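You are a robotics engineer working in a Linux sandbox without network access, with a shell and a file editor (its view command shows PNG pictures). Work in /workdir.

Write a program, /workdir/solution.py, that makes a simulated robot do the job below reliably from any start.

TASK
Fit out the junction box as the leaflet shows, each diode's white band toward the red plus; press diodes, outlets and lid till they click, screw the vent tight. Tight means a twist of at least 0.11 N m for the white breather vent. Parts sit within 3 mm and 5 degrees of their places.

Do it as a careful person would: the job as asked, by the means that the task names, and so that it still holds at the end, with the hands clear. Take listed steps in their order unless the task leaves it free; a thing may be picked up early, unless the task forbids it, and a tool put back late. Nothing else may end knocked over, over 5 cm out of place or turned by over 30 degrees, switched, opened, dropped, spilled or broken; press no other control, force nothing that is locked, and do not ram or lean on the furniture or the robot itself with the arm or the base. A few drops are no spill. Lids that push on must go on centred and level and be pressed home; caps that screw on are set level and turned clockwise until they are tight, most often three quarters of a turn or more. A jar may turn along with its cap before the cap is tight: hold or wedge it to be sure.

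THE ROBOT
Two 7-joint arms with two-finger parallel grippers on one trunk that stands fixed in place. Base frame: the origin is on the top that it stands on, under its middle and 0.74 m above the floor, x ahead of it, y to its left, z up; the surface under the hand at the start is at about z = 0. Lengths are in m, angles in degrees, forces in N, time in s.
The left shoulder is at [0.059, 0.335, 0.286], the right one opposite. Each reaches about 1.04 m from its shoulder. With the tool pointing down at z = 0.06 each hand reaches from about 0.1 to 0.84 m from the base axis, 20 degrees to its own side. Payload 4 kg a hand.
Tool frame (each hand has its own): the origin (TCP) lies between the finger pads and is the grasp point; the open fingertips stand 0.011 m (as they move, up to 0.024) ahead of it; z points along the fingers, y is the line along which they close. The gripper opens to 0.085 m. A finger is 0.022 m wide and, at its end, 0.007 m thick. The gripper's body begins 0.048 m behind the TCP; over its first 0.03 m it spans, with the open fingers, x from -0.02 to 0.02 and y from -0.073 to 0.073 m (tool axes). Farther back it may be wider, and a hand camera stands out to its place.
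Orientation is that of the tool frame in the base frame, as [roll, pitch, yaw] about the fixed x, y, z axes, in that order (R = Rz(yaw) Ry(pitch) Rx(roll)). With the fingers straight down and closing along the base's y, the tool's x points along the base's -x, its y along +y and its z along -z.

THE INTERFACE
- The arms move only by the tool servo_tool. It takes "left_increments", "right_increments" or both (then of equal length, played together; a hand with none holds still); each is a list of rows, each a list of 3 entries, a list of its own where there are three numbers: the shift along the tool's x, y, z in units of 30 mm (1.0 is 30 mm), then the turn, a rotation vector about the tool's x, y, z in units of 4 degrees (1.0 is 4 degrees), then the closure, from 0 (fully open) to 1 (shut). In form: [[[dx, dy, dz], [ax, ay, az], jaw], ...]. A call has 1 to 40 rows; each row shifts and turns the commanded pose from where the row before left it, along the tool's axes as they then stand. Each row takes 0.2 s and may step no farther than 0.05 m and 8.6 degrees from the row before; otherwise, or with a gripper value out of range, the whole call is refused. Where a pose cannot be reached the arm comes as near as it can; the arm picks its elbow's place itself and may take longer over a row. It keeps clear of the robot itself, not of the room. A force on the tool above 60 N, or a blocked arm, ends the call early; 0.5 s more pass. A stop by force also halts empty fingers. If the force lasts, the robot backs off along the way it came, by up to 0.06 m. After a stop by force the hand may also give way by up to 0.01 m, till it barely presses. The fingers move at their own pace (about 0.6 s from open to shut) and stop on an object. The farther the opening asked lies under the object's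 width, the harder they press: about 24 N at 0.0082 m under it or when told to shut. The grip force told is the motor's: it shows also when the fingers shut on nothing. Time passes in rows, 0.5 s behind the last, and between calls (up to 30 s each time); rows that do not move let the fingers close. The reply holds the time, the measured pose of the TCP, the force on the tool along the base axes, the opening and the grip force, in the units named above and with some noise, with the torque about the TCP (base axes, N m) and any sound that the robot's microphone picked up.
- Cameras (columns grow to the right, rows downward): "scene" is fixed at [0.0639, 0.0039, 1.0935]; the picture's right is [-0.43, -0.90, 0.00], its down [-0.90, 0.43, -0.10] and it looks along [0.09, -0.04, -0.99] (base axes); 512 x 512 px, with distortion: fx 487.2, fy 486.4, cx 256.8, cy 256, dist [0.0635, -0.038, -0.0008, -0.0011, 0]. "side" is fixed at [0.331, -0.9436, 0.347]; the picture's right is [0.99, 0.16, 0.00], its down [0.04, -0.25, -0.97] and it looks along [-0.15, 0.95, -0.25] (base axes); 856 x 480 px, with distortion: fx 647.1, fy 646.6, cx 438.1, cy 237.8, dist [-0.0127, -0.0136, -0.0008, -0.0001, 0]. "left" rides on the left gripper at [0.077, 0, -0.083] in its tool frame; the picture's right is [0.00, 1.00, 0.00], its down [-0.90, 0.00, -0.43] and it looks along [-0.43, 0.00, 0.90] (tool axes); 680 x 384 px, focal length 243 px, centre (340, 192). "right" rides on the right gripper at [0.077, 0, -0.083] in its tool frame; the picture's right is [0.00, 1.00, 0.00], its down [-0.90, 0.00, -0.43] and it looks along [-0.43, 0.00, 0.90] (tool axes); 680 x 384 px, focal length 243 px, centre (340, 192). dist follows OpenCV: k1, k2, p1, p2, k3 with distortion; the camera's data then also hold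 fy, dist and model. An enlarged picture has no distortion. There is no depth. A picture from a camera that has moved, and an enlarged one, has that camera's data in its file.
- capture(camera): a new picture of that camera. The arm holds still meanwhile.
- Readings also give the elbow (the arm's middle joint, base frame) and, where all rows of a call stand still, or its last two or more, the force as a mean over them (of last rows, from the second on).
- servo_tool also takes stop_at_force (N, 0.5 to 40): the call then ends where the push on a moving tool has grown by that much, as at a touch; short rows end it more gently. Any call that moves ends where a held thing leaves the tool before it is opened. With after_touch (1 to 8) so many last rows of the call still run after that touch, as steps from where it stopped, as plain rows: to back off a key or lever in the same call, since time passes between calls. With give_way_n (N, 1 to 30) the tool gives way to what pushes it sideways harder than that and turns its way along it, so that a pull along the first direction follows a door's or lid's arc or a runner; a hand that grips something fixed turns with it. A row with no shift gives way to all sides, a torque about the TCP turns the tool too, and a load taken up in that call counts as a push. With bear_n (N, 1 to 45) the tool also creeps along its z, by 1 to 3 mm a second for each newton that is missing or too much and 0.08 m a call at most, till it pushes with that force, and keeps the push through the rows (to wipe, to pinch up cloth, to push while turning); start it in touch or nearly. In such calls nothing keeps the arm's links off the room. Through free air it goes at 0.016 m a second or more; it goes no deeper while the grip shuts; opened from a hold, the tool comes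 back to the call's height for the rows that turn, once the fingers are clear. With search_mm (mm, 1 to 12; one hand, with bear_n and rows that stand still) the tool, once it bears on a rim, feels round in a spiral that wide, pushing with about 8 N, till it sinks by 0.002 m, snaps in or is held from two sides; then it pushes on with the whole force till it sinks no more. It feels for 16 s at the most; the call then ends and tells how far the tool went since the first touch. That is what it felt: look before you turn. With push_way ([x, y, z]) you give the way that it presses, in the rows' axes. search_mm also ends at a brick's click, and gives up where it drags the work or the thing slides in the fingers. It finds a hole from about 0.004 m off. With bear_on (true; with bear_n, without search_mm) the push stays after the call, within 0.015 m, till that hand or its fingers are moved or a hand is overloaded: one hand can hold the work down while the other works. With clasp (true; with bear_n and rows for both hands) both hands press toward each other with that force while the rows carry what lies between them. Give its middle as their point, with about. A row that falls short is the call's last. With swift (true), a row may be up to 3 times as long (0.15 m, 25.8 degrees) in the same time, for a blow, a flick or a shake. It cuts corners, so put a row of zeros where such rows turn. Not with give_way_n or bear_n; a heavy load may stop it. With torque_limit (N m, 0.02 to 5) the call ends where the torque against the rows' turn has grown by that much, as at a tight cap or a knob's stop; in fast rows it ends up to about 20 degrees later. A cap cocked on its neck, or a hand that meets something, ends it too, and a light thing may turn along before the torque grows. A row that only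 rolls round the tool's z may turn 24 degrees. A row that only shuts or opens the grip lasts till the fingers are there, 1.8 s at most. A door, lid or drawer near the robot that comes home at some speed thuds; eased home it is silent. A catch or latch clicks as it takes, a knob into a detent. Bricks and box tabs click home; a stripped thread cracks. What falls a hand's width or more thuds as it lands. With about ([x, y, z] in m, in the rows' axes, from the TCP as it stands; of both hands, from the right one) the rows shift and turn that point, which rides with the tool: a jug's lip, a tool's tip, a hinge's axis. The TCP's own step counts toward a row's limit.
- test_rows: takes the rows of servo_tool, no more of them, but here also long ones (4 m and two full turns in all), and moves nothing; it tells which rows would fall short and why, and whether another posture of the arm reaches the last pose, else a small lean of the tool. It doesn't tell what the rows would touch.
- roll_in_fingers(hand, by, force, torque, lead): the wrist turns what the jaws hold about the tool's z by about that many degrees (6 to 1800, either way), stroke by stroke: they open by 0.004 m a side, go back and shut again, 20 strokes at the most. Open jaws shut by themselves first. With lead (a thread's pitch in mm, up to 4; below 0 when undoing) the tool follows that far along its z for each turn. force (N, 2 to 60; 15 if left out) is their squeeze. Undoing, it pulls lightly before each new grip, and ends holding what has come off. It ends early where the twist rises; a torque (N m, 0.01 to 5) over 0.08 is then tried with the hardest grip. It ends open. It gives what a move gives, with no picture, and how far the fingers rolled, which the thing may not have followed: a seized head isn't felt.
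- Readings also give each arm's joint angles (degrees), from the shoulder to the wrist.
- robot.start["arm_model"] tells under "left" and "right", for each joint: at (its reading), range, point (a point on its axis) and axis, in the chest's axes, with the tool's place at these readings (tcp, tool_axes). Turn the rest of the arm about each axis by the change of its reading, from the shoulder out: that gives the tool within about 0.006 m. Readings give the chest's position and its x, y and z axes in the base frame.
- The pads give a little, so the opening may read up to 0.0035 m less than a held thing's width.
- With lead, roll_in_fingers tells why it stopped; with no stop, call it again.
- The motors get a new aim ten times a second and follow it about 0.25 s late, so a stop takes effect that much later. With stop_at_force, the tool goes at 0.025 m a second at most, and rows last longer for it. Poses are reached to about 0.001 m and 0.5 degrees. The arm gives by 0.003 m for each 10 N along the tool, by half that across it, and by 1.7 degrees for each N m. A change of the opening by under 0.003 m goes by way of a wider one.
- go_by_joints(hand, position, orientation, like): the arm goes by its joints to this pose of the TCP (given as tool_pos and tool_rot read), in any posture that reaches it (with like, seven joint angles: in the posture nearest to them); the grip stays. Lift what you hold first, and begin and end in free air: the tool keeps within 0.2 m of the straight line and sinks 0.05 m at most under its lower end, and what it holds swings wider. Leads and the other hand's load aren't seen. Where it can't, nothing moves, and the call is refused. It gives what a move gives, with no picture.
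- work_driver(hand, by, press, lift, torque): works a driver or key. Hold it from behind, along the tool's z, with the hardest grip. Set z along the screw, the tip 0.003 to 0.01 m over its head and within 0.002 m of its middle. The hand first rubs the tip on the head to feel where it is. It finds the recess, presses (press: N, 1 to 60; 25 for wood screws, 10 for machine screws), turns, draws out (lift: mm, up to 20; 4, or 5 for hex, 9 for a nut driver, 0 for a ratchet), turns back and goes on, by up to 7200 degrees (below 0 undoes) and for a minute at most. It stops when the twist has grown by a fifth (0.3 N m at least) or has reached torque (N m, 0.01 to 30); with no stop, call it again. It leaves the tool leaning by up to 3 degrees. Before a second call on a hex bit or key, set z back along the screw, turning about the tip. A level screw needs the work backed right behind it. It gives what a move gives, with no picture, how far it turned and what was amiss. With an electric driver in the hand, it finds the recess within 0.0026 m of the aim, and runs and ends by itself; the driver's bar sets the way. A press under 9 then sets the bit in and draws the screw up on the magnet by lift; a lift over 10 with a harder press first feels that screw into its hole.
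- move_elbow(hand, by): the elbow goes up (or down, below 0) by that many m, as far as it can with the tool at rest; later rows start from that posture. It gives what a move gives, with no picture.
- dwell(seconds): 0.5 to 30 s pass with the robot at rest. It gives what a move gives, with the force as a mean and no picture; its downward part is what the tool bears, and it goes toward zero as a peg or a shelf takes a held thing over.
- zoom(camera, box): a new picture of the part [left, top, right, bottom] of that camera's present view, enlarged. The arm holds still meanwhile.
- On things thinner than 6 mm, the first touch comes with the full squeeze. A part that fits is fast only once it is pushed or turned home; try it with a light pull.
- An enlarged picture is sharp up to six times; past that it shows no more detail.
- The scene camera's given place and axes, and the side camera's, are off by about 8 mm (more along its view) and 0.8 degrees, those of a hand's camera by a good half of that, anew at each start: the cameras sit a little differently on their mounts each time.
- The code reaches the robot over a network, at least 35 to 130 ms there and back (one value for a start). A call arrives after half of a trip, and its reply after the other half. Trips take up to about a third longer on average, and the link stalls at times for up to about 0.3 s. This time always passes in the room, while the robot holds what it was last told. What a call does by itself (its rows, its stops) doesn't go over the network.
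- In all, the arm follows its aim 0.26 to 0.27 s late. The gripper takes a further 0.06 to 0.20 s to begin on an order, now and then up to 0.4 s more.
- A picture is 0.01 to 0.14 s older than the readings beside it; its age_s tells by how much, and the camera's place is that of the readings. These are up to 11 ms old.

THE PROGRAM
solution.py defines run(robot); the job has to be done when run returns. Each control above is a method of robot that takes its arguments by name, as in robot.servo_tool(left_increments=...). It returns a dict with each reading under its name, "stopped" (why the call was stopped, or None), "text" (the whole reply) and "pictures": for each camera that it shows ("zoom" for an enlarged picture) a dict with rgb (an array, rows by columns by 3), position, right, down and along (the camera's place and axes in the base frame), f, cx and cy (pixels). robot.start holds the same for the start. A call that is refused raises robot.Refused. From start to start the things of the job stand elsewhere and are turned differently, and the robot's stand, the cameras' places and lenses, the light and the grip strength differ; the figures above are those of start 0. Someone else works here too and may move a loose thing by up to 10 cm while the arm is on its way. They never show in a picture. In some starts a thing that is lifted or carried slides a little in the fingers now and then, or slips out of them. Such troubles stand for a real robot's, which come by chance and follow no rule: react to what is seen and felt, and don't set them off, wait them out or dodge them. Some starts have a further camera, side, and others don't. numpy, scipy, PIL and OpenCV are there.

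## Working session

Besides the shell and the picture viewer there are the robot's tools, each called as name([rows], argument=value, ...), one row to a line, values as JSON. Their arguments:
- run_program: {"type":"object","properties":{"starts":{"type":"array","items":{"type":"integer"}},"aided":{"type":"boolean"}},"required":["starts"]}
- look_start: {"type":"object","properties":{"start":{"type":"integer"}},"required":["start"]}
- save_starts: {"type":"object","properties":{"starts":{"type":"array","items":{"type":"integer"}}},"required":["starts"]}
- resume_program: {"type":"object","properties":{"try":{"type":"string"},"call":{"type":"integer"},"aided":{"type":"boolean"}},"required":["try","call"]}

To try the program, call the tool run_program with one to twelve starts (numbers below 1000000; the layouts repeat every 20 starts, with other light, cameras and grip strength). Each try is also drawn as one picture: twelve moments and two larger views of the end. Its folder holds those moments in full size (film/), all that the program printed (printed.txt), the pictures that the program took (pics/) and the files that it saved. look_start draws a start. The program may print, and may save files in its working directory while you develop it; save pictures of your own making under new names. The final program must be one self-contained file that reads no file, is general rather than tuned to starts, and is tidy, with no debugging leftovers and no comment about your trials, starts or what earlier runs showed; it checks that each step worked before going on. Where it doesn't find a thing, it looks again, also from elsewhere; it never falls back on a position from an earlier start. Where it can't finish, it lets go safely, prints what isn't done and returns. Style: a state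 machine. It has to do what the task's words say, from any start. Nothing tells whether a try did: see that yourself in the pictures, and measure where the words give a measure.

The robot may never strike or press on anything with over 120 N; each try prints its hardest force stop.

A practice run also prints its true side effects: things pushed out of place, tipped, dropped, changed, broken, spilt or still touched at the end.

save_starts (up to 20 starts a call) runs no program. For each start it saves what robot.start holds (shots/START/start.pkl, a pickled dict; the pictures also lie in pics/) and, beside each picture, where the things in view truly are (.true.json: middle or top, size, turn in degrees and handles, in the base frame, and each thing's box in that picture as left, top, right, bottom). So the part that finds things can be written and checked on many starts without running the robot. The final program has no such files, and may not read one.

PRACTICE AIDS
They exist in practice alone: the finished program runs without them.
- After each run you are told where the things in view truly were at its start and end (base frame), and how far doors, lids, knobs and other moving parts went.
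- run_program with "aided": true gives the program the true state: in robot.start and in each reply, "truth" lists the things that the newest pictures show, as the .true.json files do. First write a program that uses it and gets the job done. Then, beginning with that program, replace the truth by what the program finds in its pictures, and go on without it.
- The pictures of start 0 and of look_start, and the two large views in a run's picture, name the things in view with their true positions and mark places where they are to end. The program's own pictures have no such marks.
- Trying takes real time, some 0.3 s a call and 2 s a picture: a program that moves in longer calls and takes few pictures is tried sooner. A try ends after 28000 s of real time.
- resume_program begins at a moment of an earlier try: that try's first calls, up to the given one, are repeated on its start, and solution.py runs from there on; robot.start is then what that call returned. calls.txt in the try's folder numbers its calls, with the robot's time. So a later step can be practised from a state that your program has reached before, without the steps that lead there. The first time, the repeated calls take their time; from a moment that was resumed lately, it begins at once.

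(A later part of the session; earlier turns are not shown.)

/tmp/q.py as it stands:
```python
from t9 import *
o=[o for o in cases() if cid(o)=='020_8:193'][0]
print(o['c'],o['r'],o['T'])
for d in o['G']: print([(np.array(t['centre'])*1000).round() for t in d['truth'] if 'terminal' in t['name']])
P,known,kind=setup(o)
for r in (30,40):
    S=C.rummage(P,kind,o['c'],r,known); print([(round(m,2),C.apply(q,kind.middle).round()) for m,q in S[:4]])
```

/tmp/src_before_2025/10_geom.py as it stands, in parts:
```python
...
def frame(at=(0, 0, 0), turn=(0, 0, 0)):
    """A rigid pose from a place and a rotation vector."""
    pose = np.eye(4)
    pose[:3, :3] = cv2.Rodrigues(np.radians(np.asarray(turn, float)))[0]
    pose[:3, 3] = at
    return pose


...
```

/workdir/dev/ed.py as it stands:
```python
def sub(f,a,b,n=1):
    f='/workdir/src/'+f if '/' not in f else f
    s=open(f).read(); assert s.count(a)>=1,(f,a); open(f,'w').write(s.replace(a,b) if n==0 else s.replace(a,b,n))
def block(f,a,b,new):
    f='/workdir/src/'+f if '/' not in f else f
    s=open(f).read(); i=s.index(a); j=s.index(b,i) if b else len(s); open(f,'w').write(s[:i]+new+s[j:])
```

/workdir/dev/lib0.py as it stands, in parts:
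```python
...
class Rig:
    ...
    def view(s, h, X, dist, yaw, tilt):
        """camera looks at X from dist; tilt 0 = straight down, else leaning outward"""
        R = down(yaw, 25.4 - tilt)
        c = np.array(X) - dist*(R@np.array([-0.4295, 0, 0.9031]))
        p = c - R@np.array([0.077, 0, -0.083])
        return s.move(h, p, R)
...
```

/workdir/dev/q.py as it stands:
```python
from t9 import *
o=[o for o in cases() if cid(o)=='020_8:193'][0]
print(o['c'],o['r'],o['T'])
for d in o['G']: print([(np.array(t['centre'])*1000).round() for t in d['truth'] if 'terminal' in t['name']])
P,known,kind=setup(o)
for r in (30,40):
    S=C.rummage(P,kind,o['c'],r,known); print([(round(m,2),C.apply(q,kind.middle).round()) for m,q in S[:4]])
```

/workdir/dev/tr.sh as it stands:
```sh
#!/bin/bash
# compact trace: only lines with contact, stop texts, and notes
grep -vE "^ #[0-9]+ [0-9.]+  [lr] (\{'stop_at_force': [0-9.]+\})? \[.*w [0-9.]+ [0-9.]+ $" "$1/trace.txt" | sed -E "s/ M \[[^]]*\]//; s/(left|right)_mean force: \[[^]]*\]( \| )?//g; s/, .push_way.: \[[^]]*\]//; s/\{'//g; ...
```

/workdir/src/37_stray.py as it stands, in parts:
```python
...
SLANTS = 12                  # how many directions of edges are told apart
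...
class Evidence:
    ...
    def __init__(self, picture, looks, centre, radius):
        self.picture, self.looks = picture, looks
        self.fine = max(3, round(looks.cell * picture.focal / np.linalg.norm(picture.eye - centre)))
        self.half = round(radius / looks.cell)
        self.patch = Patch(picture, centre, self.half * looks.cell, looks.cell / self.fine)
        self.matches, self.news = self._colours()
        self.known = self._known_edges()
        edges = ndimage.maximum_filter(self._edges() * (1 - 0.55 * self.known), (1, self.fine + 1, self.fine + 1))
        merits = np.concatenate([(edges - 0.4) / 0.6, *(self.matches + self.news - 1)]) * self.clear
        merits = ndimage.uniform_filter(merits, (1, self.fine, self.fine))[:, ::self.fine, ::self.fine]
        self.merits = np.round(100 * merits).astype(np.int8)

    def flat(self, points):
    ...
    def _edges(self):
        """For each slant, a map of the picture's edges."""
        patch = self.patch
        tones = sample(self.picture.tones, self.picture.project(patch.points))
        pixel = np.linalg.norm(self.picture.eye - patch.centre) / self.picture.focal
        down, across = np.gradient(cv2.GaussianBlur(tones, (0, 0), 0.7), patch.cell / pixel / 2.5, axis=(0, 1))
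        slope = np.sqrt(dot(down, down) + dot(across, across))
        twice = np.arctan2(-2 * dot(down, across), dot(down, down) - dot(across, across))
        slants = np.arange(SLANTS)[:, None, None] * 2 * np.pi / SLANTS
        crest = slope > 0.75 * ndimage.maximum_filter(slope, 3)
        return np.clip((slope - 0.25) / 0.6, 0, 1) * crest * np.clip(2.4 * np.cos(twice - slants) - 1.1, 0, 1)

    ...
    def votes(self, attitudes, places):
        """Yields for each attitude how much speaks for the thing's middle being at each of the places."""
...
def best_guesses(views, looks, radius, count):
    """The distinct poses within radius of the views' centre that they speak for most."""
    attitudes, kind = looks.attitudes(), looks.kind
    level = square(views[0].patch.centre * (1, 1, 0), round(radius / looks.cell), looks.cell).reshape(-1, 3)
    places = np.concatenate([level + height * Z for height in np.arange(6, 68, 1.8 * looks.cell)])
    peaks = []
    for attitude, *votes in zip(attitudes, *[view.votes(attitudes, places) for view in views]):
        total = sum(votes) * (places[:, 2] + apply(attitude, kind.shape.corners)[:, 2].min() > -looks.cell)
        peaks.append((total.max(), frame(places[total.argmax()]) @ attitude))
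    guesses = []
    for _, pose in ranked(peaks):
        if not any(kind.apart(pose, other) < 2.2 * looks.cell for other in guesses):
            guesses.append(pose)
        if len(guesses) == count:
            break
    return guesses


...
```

run_program(starts=[22,23,24,25,27,28,31,32,35,39], aided=true)

```text
start 22: the program ran to its end; ended at 1545 s after 798 calls; force stops 0; side effects: none; picture: runs/021_start22/film.png
truly, at the start (base frame, m): brass terminal block middle [0.229, 0.0, 0.005], turned -74.0 degrees; brass terminal block middle [0.463, 0.224, 0.005], turned 14.0 degrees; brass terminal block middle [0.214, -0.107, 0.005], turned 49.0 degrees; brass terminal block middle [0.493, 0.103, 0.005], turned 153.0 degrees; bypass diode middle [0.485, 0.172, 0.01], turned -122.0 degrees; bypass diode middle [0.312, 0.143, 0.01], turned 5.0 degrees; bypass diode middle [0.106, -0.056, 0.01], turned 122.0 degrees; red cable outlet middle [0.266, -0.406, 0.01], turned 129.0 degrees; blue cable outlet middle [0.23, -0.249, 0.01], turned -87.0 degrees; finned lid middle [0.402, -0.34, 0.011], turned -86.0 degrees; white breather vent middle [0.321, 0.255, 0.01], turned 20.0 degrees; junction box housing middle [0.378, -0.08, 0.021], turned -90.0 degrees; diode board middle [0.408, 0.11, 0.006], turned -90.0 degrees; junction box leaflet middle [0.637, -0.08, 0.133], turned -90.0 degrees; scrap tray middle [0.428, 0.33, 0.015], turned -90.0 degrees; roller leaflet middle [0.637, 0.48, 0.133], turned -90.0 degrees
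truly, at the end (base frame, m): brass terminal block middle [0.383, -0.041, 0.015], turned 91.0 degrees; brass terminal block middle [0.384, -0.093, 0.015], turned 90.0 degrees; brass terminal block middle [0.384, -0.119, 0.015], turned 90.0 degrees; brass terminal block middle [0.384, -0.067, 0.015], turned 91.0 degrees; bypass diode middle [0.384, -0.079, 0.023], turned -89.0 degrees; bypass diode middle [0.384, -0.053, 0.023], turned -89.0 degrees; red cable outlet middle [0.328, -0.041, 0.026], turned -90.0 degrees; blue cable outlet middle [0.329, -0.119, 0.026], turned -90.0 degrees; finned lid middle [0.378, -0.08, 0.042], turned -89.0 degrees; white breather vent middle [0.378, -0.08, 0.056], turned 8.0 degrees; roller parts board middle [0.368, 0.62, 0.01], turned -90.0 degrees; untidy teal t-shirt middle [0.316, -0.79, 0.008], its own corners (two of the hem, then the upper outer ends) [[0.125, -0.697, 0.002], [0.232, -0.61, 0.002], [0.13, -0.799, 0.008], [0.117, -0.723, 0.001]], the middle of its top edge [0.453, -0.603, 0.011], 33% lying open; new wheel middle [0.428, 0.62, 0.021], turned -90.0 degrees; worn wheel middle [0.288, 0.34, 0.013], turned -90.0 degrees
drop terminal block
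carry: on purpose
drop terminal block
carry: on purpose
drop red outlet
carry: on purpose
drop vent
carry: on purpose
set_down: stopped in row 23 (left hand): the held thing left the tool; the commanded pose is now the measured one
All parts are fitted.
real 2755 s

start 23: the program ran to its end; ended at 1750 s after 703 calls; force stops 0; side effects: none; picture: runs/021_start23/film.png
truly, at the start (base frame, m): brass terminal block middle [0.244, 0.177, 0.005], turned 73.0 degrees; brass terminal block middle [0.241, 0.113, 0.005], turned -174.0 degrees; brass terminal block middle [0.489, -0.058, 0.005], turned 57.0 degrees; brass terminal block middle [0.129, -0.03, 0.005], turned -117.0 degrees; bypass diode middle [0.291, 0.076, 0.01], turned -93.0 degrees; bypass diode middle [0.346, -0.181, 0.01], turned 17.0 degrees; bypass diode middle [0.481, -0.124, 0.01], turned -74.0 degrees; red cable outlet middle [0.25, -0.092, 0.01], turned 26.0 degrees; blue cable outlet middle [0.22, -0.237, 0.01], turned 174.0 degrees; finned lid middle [0.418, -0.304, 0.011], turned -86.0 degrees; white breather vent middle [0.269, 0.013, 0.01], turned -50.0 degrees; diode board middle [0.408, 0.11, 0.006], turned -90.0 degrees; scrap tray middle [0.428, 0.33, 0.015], turned -90.0 degrees; junction box leaflet middle [0.637, -0.08, 0.133], turned -90.0 degrees; worn wheel middle [0.288, 0.34, 0.013], turned -90.0 degrees; junction box housing middle [0.378, -0.08, 0.021], turned -90.0 degrees
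truly, at the end (base frame, m): brass terminal block middle [0.384, -0.067, 0.015], turned 90.0 degrees; brass terminal block middle [0.384, -0.119, 0.015], turned 90.0 degrees; brass terminal block middle [0.384, -0.093, 0.015], turned 90.0 degrees; brass terminal block middle [0.384, -0.041, 0.015], turned 90.0 degrees; bypass diode middle [0.384, -0.105, 0.023], turned -90.0 degrees; bypass diode middle [0.384, -0.053, 0.023], turned -90.0 degrees; bypass diode middle [0.384, -0.08, 0.023], turned -90.0 degrees; red cable outlet middle [0.329, -0.04, 0.026], turned -90.0 degrees; blue cable outlet middle [0.299, 0.237, 0.011], turned 90.0 degrees; finned lid middle [0.418, -0.304, 0.011], turned -86.0 degrees; white breather vent middle [0.269, 0.013, 0.01], turned -50.0 degrees; untidy teal t-shirt middle [0.316, -0.79, 0.008], its own corners (two of the hem, then the upper outer ends) [[0.125, -0.697, 0.002], [0.233, -0.61, 0.002], [0.131, -0.799, 0.008], [0.118, -0.723, 0.001]], the middle of its top edge [0.453, -0.603, 0.011], 33% lying open; roller parts board middle [0.368, 0.62, 0.01], turned -90.0 degrees; new wheel middle [0.428, 0.62, 0.021], turned -90.0 degrees; worn wheel middle [0.288, 0.34, 0.013], turned -90.0 degrees
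drop terminal block
carry: on purpose
drop terminal block
carry: on purpose
check: the blue outlet does not sit in its seat
set_down: there is no room to set the part down
set_down: there is no room to set the part down
set_down: there is no room to set the part down
set_down: there is no room to set the part down
set_down: there is no room to set the part down
set_down: there is no room to set the part down
set_down: there is no room to set the part down
set_down: there is no room to set the part down
set_down: there is no room to set the part down
set_down: there is no room to set the part down
set_down: there is no room to set the part down
give_up: there is no room to set the part down
Not done: blue outlet, lid, vent
real 2774 s

start 24: the program ran to its end; ended at 1737 s after 750 calls; force stops 0; side effects: none; picture: runs/021_start24/film.png
truly, at the start (base frame, m): brass terminal block middle [0.134, 0.093, 0.005], turned -19.0 degrees; brass terminal block middle [0.254, 0.086, 0.005], turned -44.0 degrees; brass terminal block middle [0.105, 0.02, 0.005], turned 102.0 degrees; brass terminal block middle [0.233, -0.077, 0.005], turned 85.0 degrees; bypass diode middle [0.484, 0.01, 0.01], turned -129.0 degrees; bypass diode middle [0.211, -0.007, 0.01], turned 63.0 degrees; bypass diode middle [0.274, 0.264, 0.01], turned -105.0 degrees; red cable outlet middle [0.273, -0.244, 0.01], turned -15.0 degrees; blue cable outlet middle [0.151, -0.186, 0.01], turned 45.0 degrees; finned lid middle [0.427, -0.349, 0.011], turned 89.0 degrees; white breather vent middle [0.202, 0.257, 0.01], turned 19.0 degrees; roller leaflet middle [0.637, 0.48, 0.133], turned -90.0 degrees; scrap tray middle [0.428, 0.33, 0.015], turned -90.0 degrees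; junction box housing middle [0.378, -0.08, 0.021], turned -90.0 degrees; new wheel middle [0.428, 0.62, 0.021], turned -90.0 degrees; junction box leaflet middle [0.616, -0.057, 0.133], turned -89.0 degrees
truly, at the end (base frame, m): brass terminal block middle [0.384, -0.093, 0.015], turned -89.0 degrees; brass terminal block middle [0.385, -0.119, 0.015], turned -90.0 degrees; brass terminal block middle [0.384, -0.041, 0.015], turned 91.0 degrees; brass terminal block middle [0.384, -0.067, 0.015], turned -89.0 degrees; bypass diode middle [0.384, -0.106, 0.023], turned -89.0 degrees; bypass diode middle [0.384, -0.054, 0.023], turned -89.0 degrees; bypass diode middle [0.384, -0.08, 0.023], turned -89.0 degrees; red cable outlet middle [0.328, -0.041, 0.026], turned -89.0 degrees; blue cable outlet middle [0.329, -0.119, 0.026], turned -89.0 degrees; finned lid middle [0.378, -0.08, 0.042], turned -89.0 degrees; white breather vent middle [0.378, -0.08, 0.056], turned -26.0 degrees; roller parts board middle [0.368, 0.62, 0.01], turned -90.0 degrees; untidy teal t-shirt middle [0.316, -0.79, 0.008], its own corners (two of the hem, then the upper outer ends) [[0.125, -0.697, 0.002], [0.232, -0.61, 0.002], [0.13, -0.799, 0.008], [0.117, -0.723, 0.001]], the middle of its top edge [0.453, -0.603, 0.011], 33% lying open; new wheel middle [0.428, 0.62, 0.021], turned -90.0 degrees; worn wheel middle [0.288, 0.34, 0.013], turned -90.0 degrees
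drop terminal block
carry: on purpose
drop terminal block
carry: on purpose
drop diode
carry: on purpose
drop diode
carry: on purpose
All parts are fitted.
real 2988 s

start 25: the program did not end by itself; ended at 150 s after 90 calls; force stops 0; side effects: none; picture: runs/021_start25/film.png
truly, at the start (base frame, m): brass terminal block middle [0.273, 0.002, 0.005], turned -155.0 degrees; brass terminal block middle [0.255, -0.151, 0.005], turned -45.0 degrees; brass terminal block middle [0.132, 0.013, 0.005], turned -92.0 degrees; brass terminal block middle [0.227, 0.096, 0.005], turned 48.0 degrees; bypass diode middle [0.457, 0.011, 0.01], turned 83.0 degrees; bypass diode middle [0.202, -0.09, 0.01], turned -154.0 degrees; bypass diode middle [0.29, 0.155, 0.01], turned 36.0 degrees; red cable outlet middle [0.381, -0.386, 0.01], turned -96.0 degrees; blue cable outlet middle [0.158, -0.168, 0.01], turned 52.0 degrees; finned lid middle [0.36, -0.248, 0.011], turned -178.0 degrees; white breather vent middle [0.105, 0.146, 0.01], turned 129.0 degrees; scrap tray middle [0.428, 0.33, 0.015], turned -90.0 degrees; diode board middle [0.408, 0.11, 0.006], turned -90.0 degrees; worn wheel middle [0.288, 0.34, 0.013], turned -90.0 degrees; junction box leaflet middle [0.605, -0.063, 0.133], turned -97.0 degrees; junction box housing middle [0.378, -0.08, 0.021], turned -90.0 degrees
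truly, at the end (base frame, m): brass terminal block middle [0.273, 0.002, 0.005], turned -155.0 degrees; brass terminal block middle [0.255, -0.151, 0.005], turned -45.0 degrees; brass terminal block middle [0.143, 0.111, 0.005], turned -141.0 degrees; brass terminal block middle [0.358, -0.121, 0.015], turned -81.0 degrees; bypass diode middle [0.457, 0.011, 0.01], turned 83.0 degrees; bypass diode middle [0.202, -0.09, 0.01], turned -154.0 degrees; bypass diode middle [0.29, 0.155, 0.01], turned 36.0 degrees; red cable outlet middle [0.381, -0.386, 0.01], turned -96.0 degrees; blue cable outlet middle [0.158, -0.168, 0.01], turned 52.0 degrees; finned lid middle [0.36, -0.248, 0.011], turned -178.0 degrees; white breather vent middle [0.105, 0.146, 0.01], turned 129.0 degrees; junction box leaflet middle [0.605, -0.063, 0.133], turned -97.0 degrees; junction box housing middle [0.378, -0.08, 0.021], turned -90.0 degrees; roller parts board middle [0.368, 0.62, 0.01], turned -90.0 degrees; new wheel middle [0.428, 0.62, 0.021], turned -90.0 degrees; diode board middle [0.408, 0.11, 0.006], turned -90.0 degrees
pick: the terminal block is not where it should be
drop terminal block
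carry: on purpose

start 27: the program ran to its end; ended at 923 s after 472 calls; force stops 0; side effects: none; picture: runs/021_start27/film.png
truly, at the start (base frame, m): brass terminal block middle [0.28, 0.25, 0.005], turned -16.0 degrees; brass terminal block middle [0.269, -0.013, 0.005], turned -51.0 degrees; brass terminal block middle [0.246, -0.076, 0.005], turned -157.0 degrees; brass terminal block middle [0.277, -0.336, 0.005], turned 29.0 degrees; bypass diode middle [0.503, -0.085, 0.01], turned -82.0 degrees; bypass diode middle [0.139, 0.214, 0.01], turned 103.0 degrees; bypass diode middle [0.265, 0.108, 0.01], turned 144.0 degrees; red cable outlet middle [0.093, -0.031, 0.01], turned -160.0 degrees; blue cable outlet middle [0.363, -0.227, 0.01], turned -96.0 degrees; finned lid middle [0.376, -0.387, 0.011], turned 81.0 degrees; white breather vent middle [0.498, 0.077, 0.01], turned -45.0 degrees; junction box housing middle [0.378, -0.08, 0.021], turned -90.0 degrees; junction box leaflet middle [0.637, -0.08, 0.133], turned -90.0 degrees; diode board middle [0.408, 0.11, 0.006], turned -90.0 degrees; scrap tray middle [0.428, 0.33, 0.015], turned -90.0 degrees; worn wheel middle [0.288, 0.34, 0.013], turned -90.0 degrees
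truly, at the end (base frame, m): brass terminal block middle [0.384, -0.041, 0.015], turned -90.0 degrees; brass terminal block middle [0.384, -0.119, 0.015], turned -90.0 degrees; brass terminal block middle [0.384, -0.093, 0.015], turned -90.0 degrees; brass terminal block middle [0.384, -0.067, 0.015], turned 90.0 degrees; bypass diode middle [0.384, -0.079, 0.023], turned -90.0 degrees; bypass diode middle [0.384, -0.105, 0.023], turned -90.0 degrees; bypass diode middle [0.384, -0.054, 0.023], turned -90.0 degrees; red cable outlet middle [0.093, -0.031, 0.01], turned -160.0 degrees; blue cable outlet middle [0.363, -0.227, 0.01], turned -96.0 degrees; finned lid middle [0.376, -0.387, 0.011], turned 81.0 degrees; white breather vent middle [0.498, 0.077, 0.01], turned -45.0 degrees; roller parts board middle [0.368, 0.62, 0.01], turned -90.0 degrees; untidy teal t-shirt middle [0.316, -0.79, 0.008], its own corners (two of the hem, then the upper outer ends) [[0.125, -0.697, 0.002], [0.232, -0.61, 0.002], [0.13, -0.799, 0.008], [0.117, -0.723, 0.001]], the middle of its top edge [0.453, -0.603, 0.011], 33% lying open; new wheel middle [0.428, 0.62, 0.021], turned -90.0 degrees; worn wheel middle [0.288, 0.34, 0.013], turned -90.0 degrees
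drop terminal block
carry: on purpose
drop diode
carry: on purpose
pick: the diode does not come up in the fingers as it should
nudge: the fingers cannot get at the red outlet
nudge: the fingers cannot get at the red outlet
nudge: the fingers cannot get at the red outlet
nudge: the fingers cannot get at the red outlet
Not done: red outlet, blue outlet, lid, vent
real 2100 s

start 28: the program crashed; ended at 1108 s after 460 calls; force stops 0; side effects: none; picture: runs/021_start28/film.png
truly, at the start (base frame, m): brass terminal block middle [0.278, 0.233, 0.005], turned -17.0 degrees; brass terminal block middle [0.315, 0.157, 0.005], turned 164.0 degrees; brass terminal block middle [0.42, 0.325, 0.005], turned -60.0 degrees; brass terminal block middle [0.3, 0.343, 0.005], turned 72.0 degrees; bypass diode middle [0.364, -0.122, 0.01], turned -79.0 degrees; bypass diode middle [0.496, 0.078, 0.01], turned 31.0 degrees; bypass diode middle [0.3, 0.057, 0.01], turned 63.0 degrees; red cable outlet middle [0.197, -0.141, 0.01], turned -67.0 degrees; blue cable outlet middle [0.113, -0.188, 0.01], turned -174.0 degrees; finned lid middle [0.377, -0.236, 0.011], turned 37.0 degrees; white breather vent middle [0.239, 0.181, 0.01], turned -88.0 degrees; junction box leaflet middle [0.633, 0.03, 0.133], turned -89.0 degrees; junction box housing middle [0.378, 0.02, 0.021], turned -90.0 degrees; scrap tray middle [0.428, 0.43, 0.015], turned -90.0 degrees; roller leaflet middle [0.637, 0.58, 0.133], turned -90.0 degrees; diode board middle [0.408, 0.21, 0.006], turned -90.0 degrees
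truly, at the end (base frame, m): brass terminal block middle [0.384, 0.008, 0.015], turned -90.0 degrees; brass terminal block middle [0.384, -0.019, 0.015], turned 90.0 degrees; brass terminal block middle [0.384, 0.06, 0.015], turned 90.0 degrees; brass terminal block middle [0.384, 0.034, 0.015], turned 90.0 degrees; bypass diode middle [0.414, -0.008, 0.022], turned -97.0 degrees; bypass diode middle [0.384, 0.021, 0.023], turned -90.0 degrees; bypass diode middle [0.384, 0.047, 0.023], turned -90.0 degrees; red cable outlet middle [0.197, -0.141, 0.01], turned -67.0 degrees; blue cable outlet middle [0.113, -0.188, 0.01], turned -174.0 degrees; finned lid middle [0.377, -0.236, 0.011], turned 37.0 degrees; white breather vent middle [0.239, 0.181, 0.01], turned -88.0 degrees; junction box housing middle [0.378, 0.02, 0.021], turned -90.0 degrees; diode board middle [0.408, 0.21, 0.006], turned -90.0 degrees; roller parts board middle [0.368, 0.72, 0.01], turned -90.0 degrees; worn wheel middle [0.288, 0.44, 0.013], turned -90.0 degrees; junction box leaflet middle [0.633, 0.03, 0.133], turned -89.0 degrees
drop diode
carry: on purpose
pick: the diode does not come up in the fingers as it should
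nudge: the fingers cannot get at the diode
real 3044 s
Traceback (most recent call last):
  File "solution.py", line 1963, in run
    try: job.run()
         ~~~~~~~^^
  File "solution.py", line 1296, in run
    state = getattr(self, state.name.lower())()
  File "solution.py", line 1925, in g
    try: return f()
                ~^^
  File "solution.py", line 1838, in recover
    arm.rise(max(0.0, CRUISE - arm.pose[2, 3]))
    ~~~~~~~~^^^^^^^^^^^^^^^^^^^^^^^^^^^^^^^^^^^
  File "solution.py", line 953, in rise
    self.glide(raised(self.pose, by + 0.45 * max(0.0, self.read("ft_force")[2] - 1)), 10)
    ~~~~~~~~~~^^^^^^^^^^^^^^^^^^^^^^^^^^^^^^^^^^^^^^^^^^^^^^^^^^^^^^^^^^^^^^^^^^^^^^^^^^^
  File "solution.py", line 941, in glide
    return self.play(self.rows(between(self.pose, goal, stride, 6)) + self.rest(1), **options)
           ~~~~~~~~~^^^^^^^^^^^^^^^^^^^^^^^^^^^^^^^^^^^^^^^^^^^^^^^^^^^^^^^^^^^^^^^^^^^^^^^^^^
  File "solution.py", line 929, in play
    self.reading = self.robot.servo_tool(**{f"{self.name}_increments": rows[first:first + 40]}, **options)
                   ~~~~~~~~~~~~~~~~~~~~~^^^^^^^^^^^^^^^^^^^^^^^^^^^^^^^^^^^^^^^^^^^^^^^^^^^^^^^^^^^^^^^^^^
  File "solution.py", line 1870, in g
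    if _tm.time()-s.t0 > 3000: raise TimeoutError('dev cap')
                               ^^^^^^^^^^^^^^^^^^^^^^^^^^^^^
TimeoutError: dev cap

start 31: the program crashed; ended at 1713 s after 949 calls; force stops 0; side effects: none; picture: runs/021_start31/film.png
truly, at the start (base frame, m): brass terminal block middle [0.269, 0.325, 0.005], turned 151.0 degrees; brass terminal block middle [0.256, 0.126, 0.005], turned 149.0 degrees; brass terminal block middle [0.358, -0.113, 0.005], turned 14.0 degrees; brass terminal block middle [0.187, 0.233, 0.005], turned 13.0 degrees; bypass diode middle [0.268, 0.068, 0.01], turned 68.0 degrees; bypass diode middle [0.442, -0.122, 0.01], turned -93.0 degrees; bypass diode middle [0.488, 0.185, 0.01], turned 142.0 degrees; red cable outlet middle [0.231, -0.029, 0.01], turned 75.0 degrees; blue cable outlet middle [0.097, -0.221, 0.01], turned 160.0 degrees; finned lid middle [0.464, -0.274, 0.011], turned 61.0 degrees; white breather vent middle [0.225, 0.378, 0.01], turned -50.0 degrees; junction box housing middle [0.378, 0.02, 0.021], turned -90.0 degrees; scrap tray middle [0.428, 0.43, 0.015], turned -90.0 degrees; junction box leaflet middle [0.624, 0.037, 0.133], turned -92.0 degrees; roller leaflet middle [0.637, 0.58, 0.133], turned -90.0 degrees; worn wheel middle [0.288, 0.44, 0.013], turned -90.0 degrees
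truly, at the end (base frame, m): brass terminal block middle [0.384, 0.007, 0.015], turned 90.0 degrees; brass terminal block middle [0.384, 0.059, 0.015], turned -90.0 degrees; brass terminal block middle [0.384, 0.033, 0.015], turned 90.0 degrees; brass terminal block middle [0.383, -0.018, 0.015], turned 90.0 degrees; bypass diode middle [0.384, 0.02, 0.023], turned -90.0 degrees; bypass diode middle [0.384, -0.006, 0.023], turned -90.0 degrees; bypass diode middle [0.384, 0.046, 0.023], turned -90.0 degrees; red cable outlet middle [0.193, -0.022, 0.01], turned -134.0 degrees; blue cable outlet middle [0.097, -0.221, 0.01], turned 160.0 degrees; finned lid middle [0.464, -0.274, 0.011], turned 61.0 degrees; white breather vent middle [0.225, 0.378, 0.01], turned -50.0 degrees; junction box housing middle [0.378, 0.02, 0.021], turned -90.0 degrees; roller parts board middle [0.368, 0.72, 0.01], turned -90.0 degrees; worn wheel middle [0.288, 0.44, 0.013], turned -90.0 degrees; new wheel middle [0.428, 0.72, 0.021], turned -90.0 degrees; scrap tray middle [0.428, 0.43, 0.015], turned -90.0 degrees
drop terminal block
carry: on purpose
set_down: stopped in row 19 (right hand): the held thing left the tool; the commanded pose is now the measured one
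carry: stopped in row 14 (right hand): the held thing left the tool; the commanded pose is now the measured one
carry: stopped in row 11 (right hand): the held thing left the tool; the commanded pose is now the measured one
pick: the terminal block is not where it should be
carry: stopped in row 10 (right hand): the held thing left the tool; the commanded pose is now the measured one
drop red outlet
carry: on purpose
set_down: stopped in row 17 (right hand): the held thing left the tool; the commanded pose is now the measured one
real 3001 s
Traceback (most recent call last):
  File "solution.py", line 1963, in run
    try: job.run()
         ~~~~~~~^^
  File "solution.py", line 1296, in run
    state = getattr(self, state.name.lower())()
  File "solution.py", line 1925, in g
    try: return f()
                ~^^
  File "solution.py", line 1688, in find
    for place in self.leads():
                 ~~~~~~~~~~^^
  File "solution.py", line 1489, in leads
    yield from self.scan(kind, place, anyhow=self.setbacks >= SETBACKS_A_STEP // 2)
               ~~~~~~~~~^^^^^^^^^^^^^^^^^^^^^^^^^^^^^^^^^^^^^^^^^^^^^^^^^^^^^^^^^^^
  File "solution.py", line 1461, in scan
    pictures = self.views(place, 105)
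  File "solution.py", line 1457, in views
    return [self.arm.look(place, radius + 27, self.assembly()) for _ in self.visit(place, radius)]
            ~~~~~~~~~~~~~^^^^^^^^^^^^^^^^^^^^^^^^^^^^^^^^^^^^^
  File "solution.py", line 1048, in look
    picture = Picture(self.robot.zoom(camera=self.name, box=window)["pictures"]["zoom"], self.mount,
                      ~~~~~~~~~~~~~~~^^^^^^^^^^^^^^^^^^^^^^^^^^^^^^
  File "solution.py", line 1870, in g
    if _tm.time()-s.t0 > 3000: raise TimeoutError('dev cap')
                               ^^^^^^^^^^^^^^^^^^^^^^^^^^^^^
TimeoutError: dev cap

start 32: the program did not end by itself; ended at 1025 s after 563 calls; force stops 0; side effects: none; picture: runs/021_start32/film.png
truly, at the start (base frame, m): brass terminal block middle [0.486, -0.008, 0.005], turned -113.0 degrees; brass terminal block middle [0.115, 0.206, 0.005], turned -123.0 degrees; brass terminal block middle [0.5, 0.167, 0.005], turned 129.0 degrees; brass terminal block middle [0.116, 0.051, 0.005], turned 41.0 degrees; bypass diode middle [0.456, -0.203, 0.01], turned 115.0 degrees; bypass diode middle [0.313, 0.141, 0.01], turned 111.0 degrees; bypass diode middle [0.273, 0.213, 0.01], turned 7.0 degrees; red cable outlet middle [0.26, 0.071, 0.01], turned -42.0 degrees; blue cable outlet middle [0.226, -0.119, 0.01], turned 122.0 degrees; finned lid middle [0.368, -0.332, 0.011], turned 19.0 degrees; white breather vent middle [0.257, -0.004, 0.01], turned -86.0 degrees; diode board middle [0.408, 0.11, 0.006], turned -90.0 degrees; junction box leaflet middle [0.637, -0.08, 0.133], turned -90.0 degrees; scrap tray middle [0.428, 0.33, 0.015], turned -90.0 degrees; junction box housing middle [0.378, -0.08, 0.021], turned -90.0 degrees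; worn wheel middle [0.288, 0.34, 0.013], turned -90.0 degrees
truly, at the end (base frame, m): brass terminal block middle [0.384, -0.092, 0.015], turned -90.0 degrees; brass terminal block middle [0.384, -0.118, 0.015], turned 90.0 degrees; brass terminal block middle [0.384, -0.066, 0.015], turned -90.0 degrees; brass terminal block middle [0.384, -0.04, 0.015], turned -90.0 degrees; bypass diode middle [0.384, -0.105, 0.023], turned -90.0 degrees; bypass diode middle [0.384, -0.079, 0.023], turned -90.0 degrees; bypass diode middle [0.384, -0.053, 0.023], turned -90.0 degrees; red cable outlet middle [0.237, 0.15, 0.011], turned 150.0 degrees; blue cable outlet middle [0.226, -0.119, 0.01], turned 122.0 degrees; finned lid middle [0.368, -0.332, 0.011], turned 19.0 degrees; white breather vent middle [0.257, -0.004, 0.01], turned -86.0 degrees; worn wheel middle [0.288, 0.34, 0.013], turned -90.0 degrees; diode board middle [0.408, 0.11, 0.006], turned -90.0 degrees; untidy teal t-shirt middle [0.316, -0.79, 0.008], its own corners (two of the hem, then the upper outer ends) [[0.125, -0.697, 0.002], [0.233, -0.61, 0.002], [0.131, -0.799, 0.008], [0.118, -0.723, 0.001]], the middle of its top edge [0.453, -0.603, 0.011], 33% lying open; scrap tray middle [0.428, 0.33, 0.015], turned -90.0 degrees; junction box housing middle [0.378, -0.08, 0.021], turned -90.0 degrees
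drop terminal block
carry: on purpose
pick: the terminal block does not come up in the fingers as it should
drop terminal block
carry: on purpose
drop red outlet
carry: on purpose

start 35: the program did not end by itself; ended at 194 s after 129 calls; force stops 0; side effects: none; picture: runs/021_start35/film.png
truly, at the start (base frame, m): brass terminal block middle [0.256, 0.077, 0.005], turned 112.0 degrees; brass terminal block middle [0.184, 0.144, 0.005], turned 72.0 degrees; brass terminal block middle [0.321, 0.052, 0.005], turned -50.0 degrees; brass terminal block middle [0.257, 0.175, 0.005], turned 174.0 degrees; bypass diode middle [0.255, -0.027, 0.01], turned -140.0 degrees; bypass diode middle [0.476, 0.008, 0.01], turned -173.0 degrees; bypass diode middle [0.448, -0.2, 0.01], turned 126.0 degrees; red cable outlet middle [0.203, -0.034, 0.01], turned -7.0 degrees; blue cable outlet middle [0.189, -0.27, 0.01], turned 170.0 degrees; finned lid middle [0.4, -0.297, 0.011], turned 164.0 degrees; white breather vent middle [0.212, 0.215, 0.01], turned 165.0 degrees; diode board middle [0.408, 0.11, 0.006], turned -90.0 degrees; junction box housing middle [0.378, -0.08, 0.021], turned -90.0 degrees; junction box leaflet middle [0.631, -0.067, 0.133], turned -90.0 degrees; scrap tray middle [0.428, 0.33, 0.015], turned -90.0 degrees; worn wheel middle [0.288, 0.34, 0.013], turned -90.0 degrees
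truly, at the end (base frame, m): brass terminal block middle [0.385, -0.041, 0.015], turned 90.0 degrees; brass terminal block middle [0.38, -0.131, 0.019], turned 91.0 degrees; brass terminal block middle [0.385, -0.068, 0.015], turned -90.0 degrees; brass terminal block middle [0.257, 0.175, 0.005], turned 174.0 degrees; bypass diode middle [0.255, -0.027, 0.01], turned -140.0 degrees; bypass diode middle [0.476, 0.008, 0.01], turned -173.0 degrees; bypass diode middle [0.448, -0.2, 0.01], turned 126.0 degrees; red cable outlet middle [0.203, -0.034, 0.01], turned -7.0 degrees; blue cable outlet middle [0.189, -0.27, 0.01], turned 170.0 degrees; finned lid middle [0.4, -0.297, 0.011], turned 164.0 degrees; white breather vent middle [0.212, 0.215, 0.01], turned 165.0 degrees; junction box leaflet middle [0.631, -0.067, 0.133], turned -90.0 degrees; junction box housing middle [0.378, -0.08, 0.021], turned -90.0 degrees; roller parts board middle [0.368, 0.62, 0.01], turned -90.0 degrees; new wheel middle [0.428, 0.62, 0.021], turned -90.0 degrees; diode board middle [0.408, 0.11, 0.006], turned -90.0 degrees
drop terminal block
carry: on purpose

start 39: the program did not end by itself; ended at 142 s after 98 calls; force stops 0; side effects: none; picture: runs/021_start39/film.png
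truly, at the start (base frame, m): brass terminal block middle [0.157, 0.263, 0.005], turned -89.0 degrees; brass terminal block middle [0.48, -0.09, 0.005], turned 45.0 degrees; brass terminal block middle [0.308, 0.212, 0.005], turned 117.0 degrees; brass terminal block middle [0.178, 0.367, 0.005], turned -7.0 degrees; bypass diode middle [0.349, 0.313, 0.01], turned -65.0 degrees; bypass diode middle [0.488, 0.239, 0.01], turned -36.0 degrees; bypass diode middle [0.302, 0.285, 0.01], turned 47.0 degrees; red cable outlet middle [0.183, -0.14, 0.01], turned -32.0 degrees; blue cable outlet middle [0.257, -0.192, 0.01], turned -12.0 degrees; finned lid middle [0.432, -0.267, 0.011], turned 66.0 degrees; white breather vent middle [0.234, 0.099, 0.01], turned -174.0 degrees; junction box housing middle [0.378, 0.02, 0.021], turned -90.0 degrees; roller leaflet middle [0.637, 0.58, 0.133], turned -90.0 degrees; junction box leaflet middle [0.628, 0.029, 0.133], turned -89.0 degrees; scrap tray middle [0.428, 0.43, 0.015], turned -90.0 degrees; new wheel middle [0.428, 0.72, 0.021], turned -90.0 degrees
truly, at the end (base frame, m): brass terminal block middle [0.291, 0.048, 0.005], turned 173.0 degrees; brass terminal block middle [0.48, -0.09, 0.005], turned 45.0 degrees; brass terminal block middle [0.383, 0.059, 0.015], turned 90.0 degrees; brass terminal block middle [0.178, 0.367, 0.005], turned -7.0 degrees; bypass diode middle [0.349, 0.313, 0.01], turned -65.0 degrees; bypass diode middle [0.488, 0.239, 0.01], turned -36.0 degrees; bypass diode middle [0.302, 0.285, 0.01], turned 47.0 degrees; red cable outlet middle [0.183, -0.14, 0.01], turned -32.0 degrees; blue cable outlet middle [0.257, -0.192, 0.01], turned -12.0 degrees; finned lid middle [0.432,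 -0.267, 0.011], turned 66.0 degrees; white breather vent middle [0.234, 0.099, 0.01], turned -174.0 degrees; junction box housing middle [0.378, 0.02, 0.021], turned -90.0 degrees; roller parts board middle [0.368, 0.72, 0.01], turned -90.0 degrees; worn wheel middle [0.288, 0.44, 0.013], turned -90.0 degrees; new wheel middle [0.428, 0.72, 0.021], turned -90.0 degrees; diode board middle [0.408, 0.21, 0.006], turned -90.0 degrees
carry: stopped in row 17 (right hand): the held thing left the tool; the commanded pose is now the measured one
```

```bash
cd /workdir; for s in 25 32 35 39; do ls -la runs/021_start$s | tail -n +4 | awk '{print $5,$8,$9}' | tr '\n' ';'; echo; tail -n 3 runs/021_start$s/calls.txt | cut -c1-200; cat runs/021_start$s/printed.txt | tail -2; ls -lt --time-style=full-iso runs/021_start$s/pics | sed -n '2p;$p'; done; free -m; nproc; cat /sys/fs/cgroup/memory.max /sys/fs/cgroup/memory.peak /sys/fs/cgroup/memory.events /sys/fs/cgroup/cpu.max 2>/dev/null; cat /tmp/t9_wide.txt; ps aux --sort=-rss | head -5
```

```text
1708 1970 calls.txt;4096 20:39 film;1223619 1970 film.png;4096 20:39 pics;89 20:37 printed.txt;96069 20:33 solution.py;
88 147.4 s test_rows
89 150.2 s servo_tool
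90 150.2 s zoom
drop terminal block
carry: on purpose
-rw-r--r-- 1 agent agent    193 1970-01-01 00:00:00.000000000 +0000 000_left.json
-rw-r--r-- 1 agent agent 335355 1970-01-01 00:00:00.000000000 +0000 110_zoom.png
11599 1970 calls.txt;4096 21:08 film;1135682 1970 film.png;16384 21:06 pics;180 20:57 printed.txt;96069 20:33 solution.py;
561 1021.8 s test_rows
562 1025.0 s servo_tool
563 1025.1 s zoom
drop red outlet
carry: on purpose
-rw-r--r-- 1 agent agent    196 1970-01-01 00:00:00.000000000 +0000 000_left.json
-rw-r--r-- 1 agent agent 261241 1970-01-01 00:00:00.000000000 +0000 615_zoom.png
2512 1970 calls.txt;4096 20:40 film;1158588 1970 film.png;4096 20:39 pics;38 20:39 printed.txt;96069 20:33 solution.py;
127 190.9 s test_rows
128 193.8 s servo_tool
129 193.9 s zoom
drop terminal block
carry: on purpose
-rw-r--r-- 1 agent agent    195 1970-01-01 00:00:00.000000000 +0000 000_left.json
-rw-r--r-- 1 agent agent 325307 1970-01-01 00:00:00.000000000 +0000 154_zoom.png
1853 1970 calls.txt;4096 20:40 film;1127950 1970 film.png;4096 20:37 pics;112 20:37 printed.txt;96069 20:33 solution.py;
96 139.1 s test_rows
97 141.7 s servo_tool
98 141.7 s zoom
carry: stopped in row 17 (right hand): the held thing left the tool; the commanded pose is now the measured one
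-rw-r--r-- 1 agent agent    196 1970-01-01 00:00:00.000000000 +0000 000_left.json
-rw-r--r-- 1 agent agent 316366 1970-01-01 00:00:00.000000000 +0000 118_zoom.png
               total        used        free      shared  buff/cache   available
Mem:            3984         371        3503          13         342        3612
Swap:              0           0           0
2
POS 43 right 36 0.70 0.75 0.77 0.92 1.22 1.14 0.92 0.89 1.10 0.97 0.61 0.90 1.15 0.95 1.02 0.59 0.61 0.65 0.34 0.59 0.48 0.58 1.24 1.23 0.42 0.73 0.92 0.55 0.64 0.78 0.52 0.50 0.70 0.86 0.56 0.47
  miss 019_13:71 terminal block 90 0.82 0.85
  miss 019_13:188 terminal block 90 0.58 0.87
  miss 019_4:184 terminal block 90 0 0.67
  miss 020_15:475 diode 90 0.34 0.31
  miss 020_15:493 diode 90 0.42 0.43
  miss 020_15:778 diode 90 0.36 0.37
  miss 020_2:324 diode 90 0 0.38
  miss 020_4:233 diode 90 0.48 0.54
NEG 42 [(0.68, '019_6:71'), (0.54, '020_17:553'), (0.51, '020_19:503'), (0.5, '020_19:283'), (0.49, '020_0:123'), (0.45, '020_2:429'), (0.45, '019_3:281'), (0.44, '020_17:522')] t 33.1764705882353
USER       PID %CPU %MEM    VSZ   RSS TTY      STAT START   TIME COMMAND
root         1  0.4  0.3  66044 13648 ?        S<Ll 12:49   2:12 /process_api --firecracker-init --addr 0.0.0.0:2024 --max-ws-buffer-size 32768 --block-local-connections --log-vsock-port 5002 --control-vsock-port 5001 --listen-vsock-port 2024 --tcp-readiness-only --auth-required
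agent    25006  0.0  0.1   7112  4208 ?        R    21:25   0:00 ps aux --sort=-rss
agent      496  0.0  0.0   6000  3224 ?        Ss   12:50   0:00 bash /dev/fd/3
```

```bash
cd /workdir && cat > /tmp/e.py <<'E'
from ed import *
block('37_stray.py','''    peaks = []
''','''    guesses = []''','''    peaks = []
    for batch in np.array_split(attitudes, len(attitudes) // 300 + 1):
        depths = -((batch[:, 2, :3] @ kind.shape.corners.T).min(axis=1) + batch[:, 2, 3])
        for attitude, depth, *votes in zip(batch, depths, *[view.votes(batch, places) for view in views]):
            total = sum(votes) * (heights > depth - looks.cell)
            peaks.append((total.max(), frame(places[total.argmax()]) @ attitude))
''')
sub('37_stray.py','''    peaks = []
''','''    peaks, heights = [], places[:, 2].copy()
''')
sub('37_stray.py',"slants = np.arange(SLANTS)[:, None, None] * 2 * np.pi / SLANTS","slants = np.arange(SLANTS, dtype=np.float32)[:, None, None] * 2 * np.pi / SLANTS")
sub('37_stray.py',"patch.cell / pixel / 2.5, axis=(0, 1))","float(patch.cell / pixel / 2.5), axis=(0, 1))")
sub('37_stray.py','''        merits = np.concatenate([(edges - 0.4) / 0.6, *(self.matches + self.news - 1)]) * self.clear
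        merits = ndimage.uniform_filter(merits, (1, self.fine, self.fine))[:, ::self.fine, ::self.fine]
        self.merits = np.round(100 * merits).astype(np.int8)
''','''        merits = [cv2.blur(100 * layer * self.clear, (self.fine,) * 2)[::self.fine, ::self.fine].round()
                  for layer in itertools.chain((edges - 0.4) / 0.6, *(self.matches + self.news - 1))]
        self.merits = np.array(merits, np.int8)
''')
sub('37_stray.py',"edges = ndimage.maximum_filter(self._edges() * (1 - 0.55 * self.known), (1, self.fine + 1, self.fine + 1))","""edges = self._edges()
        edges[self.known] *= 0.45
        edges = ndimage.maximum_filter(edges, (1, self.fine + 1, self.fine + 1))""")
E
PYTHONPATH=/workdir/dev python3 /tmp/e.py; dev/build.sh; cd dev;  OMP_NUM_THREADS=1 python3 q.py | tail -13; cd ..; grep "^==" runs/021_start23/trace.txt | awk '{print $2,$3,$(NF-2),$NF}' | tr '\n' ';' | cut -c1-1900; echo; dev/tr.sh runs/021_start23 | awk '/CARRY blue/{p=1} p' | head -60
```

```text
looks kept 1 peak 18 t 0.4
evidence kept 29 peak 44 t 0.6
guess kept 0 peak 15 t 5.5
locate kept 0 peak 30 t 1.0
looks kept 1 peak 18 t 1.0
evidence kept 27 peak 40 t 0.9
guess kept 0 peak 22 t 9.5
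locate kept 0 peak 12 t 1.4
looks kept 1 peak 17 t 1.7
evidence kept 87 peak 141 t 5.0
guess kept 0 peak 16 t 7.1
locate kept 0 peak 9 t 0.5
grips kept 8 peak 8 t 2.1
SURVEY terminal 0 1;CALIBRATE terminal 15 8;FIND terminal 42 25;PICK terminal 48 28;CARRY terminal 58 31;RECOVER terminal 63 31;FIND terminal 65 31;PICK terminal 77 85;SET_DOWN terminal 87 104;FIND terminal 94 104;PICK terminal 100 105;CARRY terminal 110 106;INSERT terminal 117 106;CHECK terminal 121 106;FIND terminal 122 106;PICK terminal 140 119;CARRY terminal 150 120;INSERT terminal 155 120;CHECK terminal 159 120;FIND terminal 160 120;PICK terminal 166 124;CARRY terminal 176 124;RECOVER terminal 181 124;FIND terminal 183 124;PICK terminal 195 166;SET_DOWN terminal 205 167;FIND terminal 212 167;PICK terminal 218 168;CARRY terminal 228 169;INSERT terminal 233 169;CHECK terminal 237 169;FIND terminal 238 169;PICK terminal 256 182;CARRY terminal 266 183;INSERT terminal 271 183;CHECK terminal 275 183;FIND diode 276 183;PICK diode 282 189;CARRY diode 292 190;INSERT diode 300 190;CHECK diode 306 190;FIND diode 307 190;PICK diode 313 195;CARRY diode 323 196;INSERT diode 329 196;CHECK diode 335 196;FIND diode 336 196;PICK diode 342 202;CARRY diode 352 202;INSERT diode 359 203;PRESS diode 363 203;CHECK diode 369 203;FIND red 370 203;PICK red 376 207;CARRY red 386 208;INSERT red 393 208;CHECK red 399 208;FIND blue 400 208;PICK blue 406 212;CARRY blue 419 213;INSERT blue 425 213;PRESS blue 433 213;CHECK blue 441 213;RECOVER blue 448 214;FIND blue 449 214;PICK blue 473 242;SET_DOWN blue 486 243;FIND blue 493 244;PICK blue 499 259;SET_DOWN blue 509 260;FIND blue 516 261;PICK blue 522 262;SET_DOWN blue 532 263;FIND blue 539 263;PICK blue 545 289;SET_DOWN blue 555 290;FIND blue 562 290;PICK blue 568 292;SET_DOWN blue 581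 293;FIND blue 588 293;PICK blue 594 310;SET_DOWN blue 604 311;FIND blue 611 312;PICK blue 617 328;SET_DOWN blue 627 329;FIND blue 634 331;PICK blue 640 333;SET_DOWN blue 650 334;FIND blue 657 336;PICK blue 663 352;SET_DOWN blue 673 353;RECOVER blue 673 361;SET_DOW

== CARRY blue outlet call 419 cpu 213
 #421 912.0  l  [306.9 -117.5 72.8] F [-0.5 -1.1 -0.4] w 18.0 22.8 
   fit blue outlet [0.09 0.08 0.08 0.34 -0.39 -0.09] 0.82
   fit housing [-0.59 -0.03 0.0 0.0 0.0 0.16] 0.87
   off [-0.08 -0.45 21.96 -0.36 0.07 -0.14]
   off [-0.12 -0.12 22.59 0.33 -0.25 -0.14]
== INSERT blue outlet call 425 cpu 213
 #426 918.0  l saf: 4} [306.8 -119.1 63.1] F [0.2 0.5 0.8] w 18.0 22.6 stopped in row 5 : TOUCH
 #427 920.0  l bear_n: 6} [306.6 -119.5 61.6] F [-1.0 2.5 5.1] w 18.0 23.5 
   off [0.17 -0.69 18.37 0.32 -0.45 -0.04]
 #428 924.0  l bear_n: 10 search_mm: 3} [305.0 -118.7 49.2] F [0.0 -0.6 1.5] w 17.7 22.4 the left tool went since the first touch: [-0.0016 0.0011 -0.0125] | stopped in row 5 : it sank and bears again or is hel
 #429 926.5  l bear_n: 8} [305.2 -119.0 48.4] F [-0.5 2.3 7.4] w 17.7 22.9 
   off [-0.72 -0.47 5.62 -0.21 -1.54 -0.14]
 #430 935.9  l bear_n: 12 search_mm: 3} [304.5 -116.9 45.9] F [0.0 -0.1 1.7] w 17.7 23.1 the left tool went since the first touch: [-0.0006 0.002 -0.0024] | stopped in row 5 : it sank and bears again or is held
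 #431 938.3  l bear_n: 10} [304.6 -117.4 45.4] F [-1.8 1.8 9.6] w 17.7 22.2 
   off [-0.94 1.94 2.95 -0.48 -2.34 2.15]
 #432 940.3  l  [304.4 -117.1 45.8] F [0.7 0.0 -0.2] w 25.4 0.0 
== PRESS blue outlet call 433 cpu 213
 #434 943.5  l  [305.3 -116.6 65.1] F [-0.5 0.2 0.2] w 22.4 22.7 
 #435 944.9  l saf: 4} [307.0 -117.5 65.4] F [1.4 -0.1 0.9] w 22.4 23.2 stopped in row 3 : TOUCH
 #436 946.4  l saf: 4} [307.7 -117.9 65.5] F [0.5 -0.3 0.4] w 22.4 22.3 stopped in row 3 : TOUCH
 #437 949.2  l bear_n: 22} [303.4 -119.8 56.5] F [-8.1 3.3 19.9] w 22.1 22.7 
 #438 952.0  l bear_n: 32} [305.5 -120.0 37.8] F [-5.6 5.3 30.7] w 21.8 23.4 
 #439 954.8  l bear_n: 42} [305.4 -120.1 37.7] F [-6.5 9.0 43.0] w 21.8 23.0 
 #441 958.3  l  [308.0 -116.3 49.2] F [-0.7 -0.6 -0.2] w 60.9 0.0 
== CHECK blue outlet call 441 cpu 213
   fit blue outlet [-0.11 -0.12 -0.02 -0.0 0.06 0.35] 0.16
 #444 962.3  l  [391.7 -144.9 100.8] F [-0.4 0.6 0.3] w 85.1 0.1 
   fit blue outlet [0.19 0.01 0.0 -0.0 0.11 -0.03] 0.19
 #447 966.3  l  [394.6 -88.7 99.4] F [-0.8 -0.6 -0.2] w 85.1 0.1 
   fit blue outlet [-0.18 0.04 -0.01 -0.02 0.04 0.39] 0.13
!! SETBACK the blue outlet does not sit in its seat
== RECOVER blue outlet call 448 cpu 214
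== FIND blue outlet call 449 cpu 214
 #451 971.4  l  [362.5 -182.3 121.5] F [-0.5 0.1 -0.1] w 85.1 0.1 
 #454 974.4  l  [393.0 -73.0 121.9] F [-0.6 -0.7 0.1] w 85.1 0.1 
   locate blue outlet []
   rummage #455 blue outlet 30 [(-0.53 [299.0 -142.0 5.0] [-0.07 0.11 0.99]) (-0.53 [300.0 -146.0 5.0] [0.11 0.0 0.99])]
 #457 1011.6  l  [187.3 649.0 226.1] F [-0.5 -0.4 0.4] w 85.1 0.2 
 #458 1013.7 move_elbow l by: 0.3} [187.3 648.7 226.2] F [0.2 0.2 0.1] w 85.1 0.0 left hand out of reach approached as far as the arm can: row 1
 #469 1056.9  l  [228.6 -37.5 120.1] F [-0.3 0.5 0.1] w 85.1 0.1 
 #472 1060.1  l  [305.0 -119.9 121.5] F [0.2 0.3 0.0] w 85.1 0.2 
   locate blue outlet [(0.64 [227.5 -118.3 20.0] [0.05 -0.0 -1.0]) (0.47 [226.9 -119.5 -0.1] [0.04 0.02 1.0])]
== PICK blue outlet call 473 cpu 242
 #475 1075.0  l  [189.0 649.2 232.9] F [0.1 -0.3 -0.9] w 85.1 0.0 
 #476 1076.1 move_elbow l by: 0.3} [188.9 649.1 233.0] F [0.3 -0.1 0.7] w 85.1 0.0 left hand out of reach approached as far as the arm can: row 1
 #478 1083.5  r  [232.5 -110.8 77.9] F [-0.1 -0.1 -0.1] w 85.2 0.1 
   fit blue outlet [0.03 0.06 0.05 0.29 0.6 0.82] 0.89
   fit blue outlet [0.13 -0.33 0.02 0.2 -0.08 0.07] 0.86
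   fit blue outlet [0.04 -0.41 -0.09 -0.01 0.03 -0.25] 0.87
 #484 1091.3  r  [228.7 -110.0 23.2] F [0.4 -0.4 0.1] w 77.9 22.9 
   fit blue outlet [-0.21 -0.8 -0.71 0.22 1.16 -0.26] 0.87
   grip right 78 85.0 4.0 [-0.0 1.0 -0.0]
== SET_DOWN blue outlet call 486 cpu 243
 #488 1102.2  r  [194.3 82.5 50.2] F [0.8 -0.6 -0.5] w 77.9 22.6 
   fit blue outlet [-0.04 -1.23 -0.21 -6.07 0.42 -0.24] 0.87
 #491 1107.6  r saf: 4} [196.3 81.2 21.4] F [0.1 -0.9 -0.1] w 77.9 22.7 stopped in row 9 : TOUCH
 #492 1109.0  r  [196.3 81.2 21.4] F [-0.6 -1.1 -0.2] w 85.4 0.0 
== FIND blue outlet call 493 cpu 244
 #495 1115.2  r  [168.6 61.4 120.8] F [0.5 0.5 0.5] w 85.4 0.0 
```

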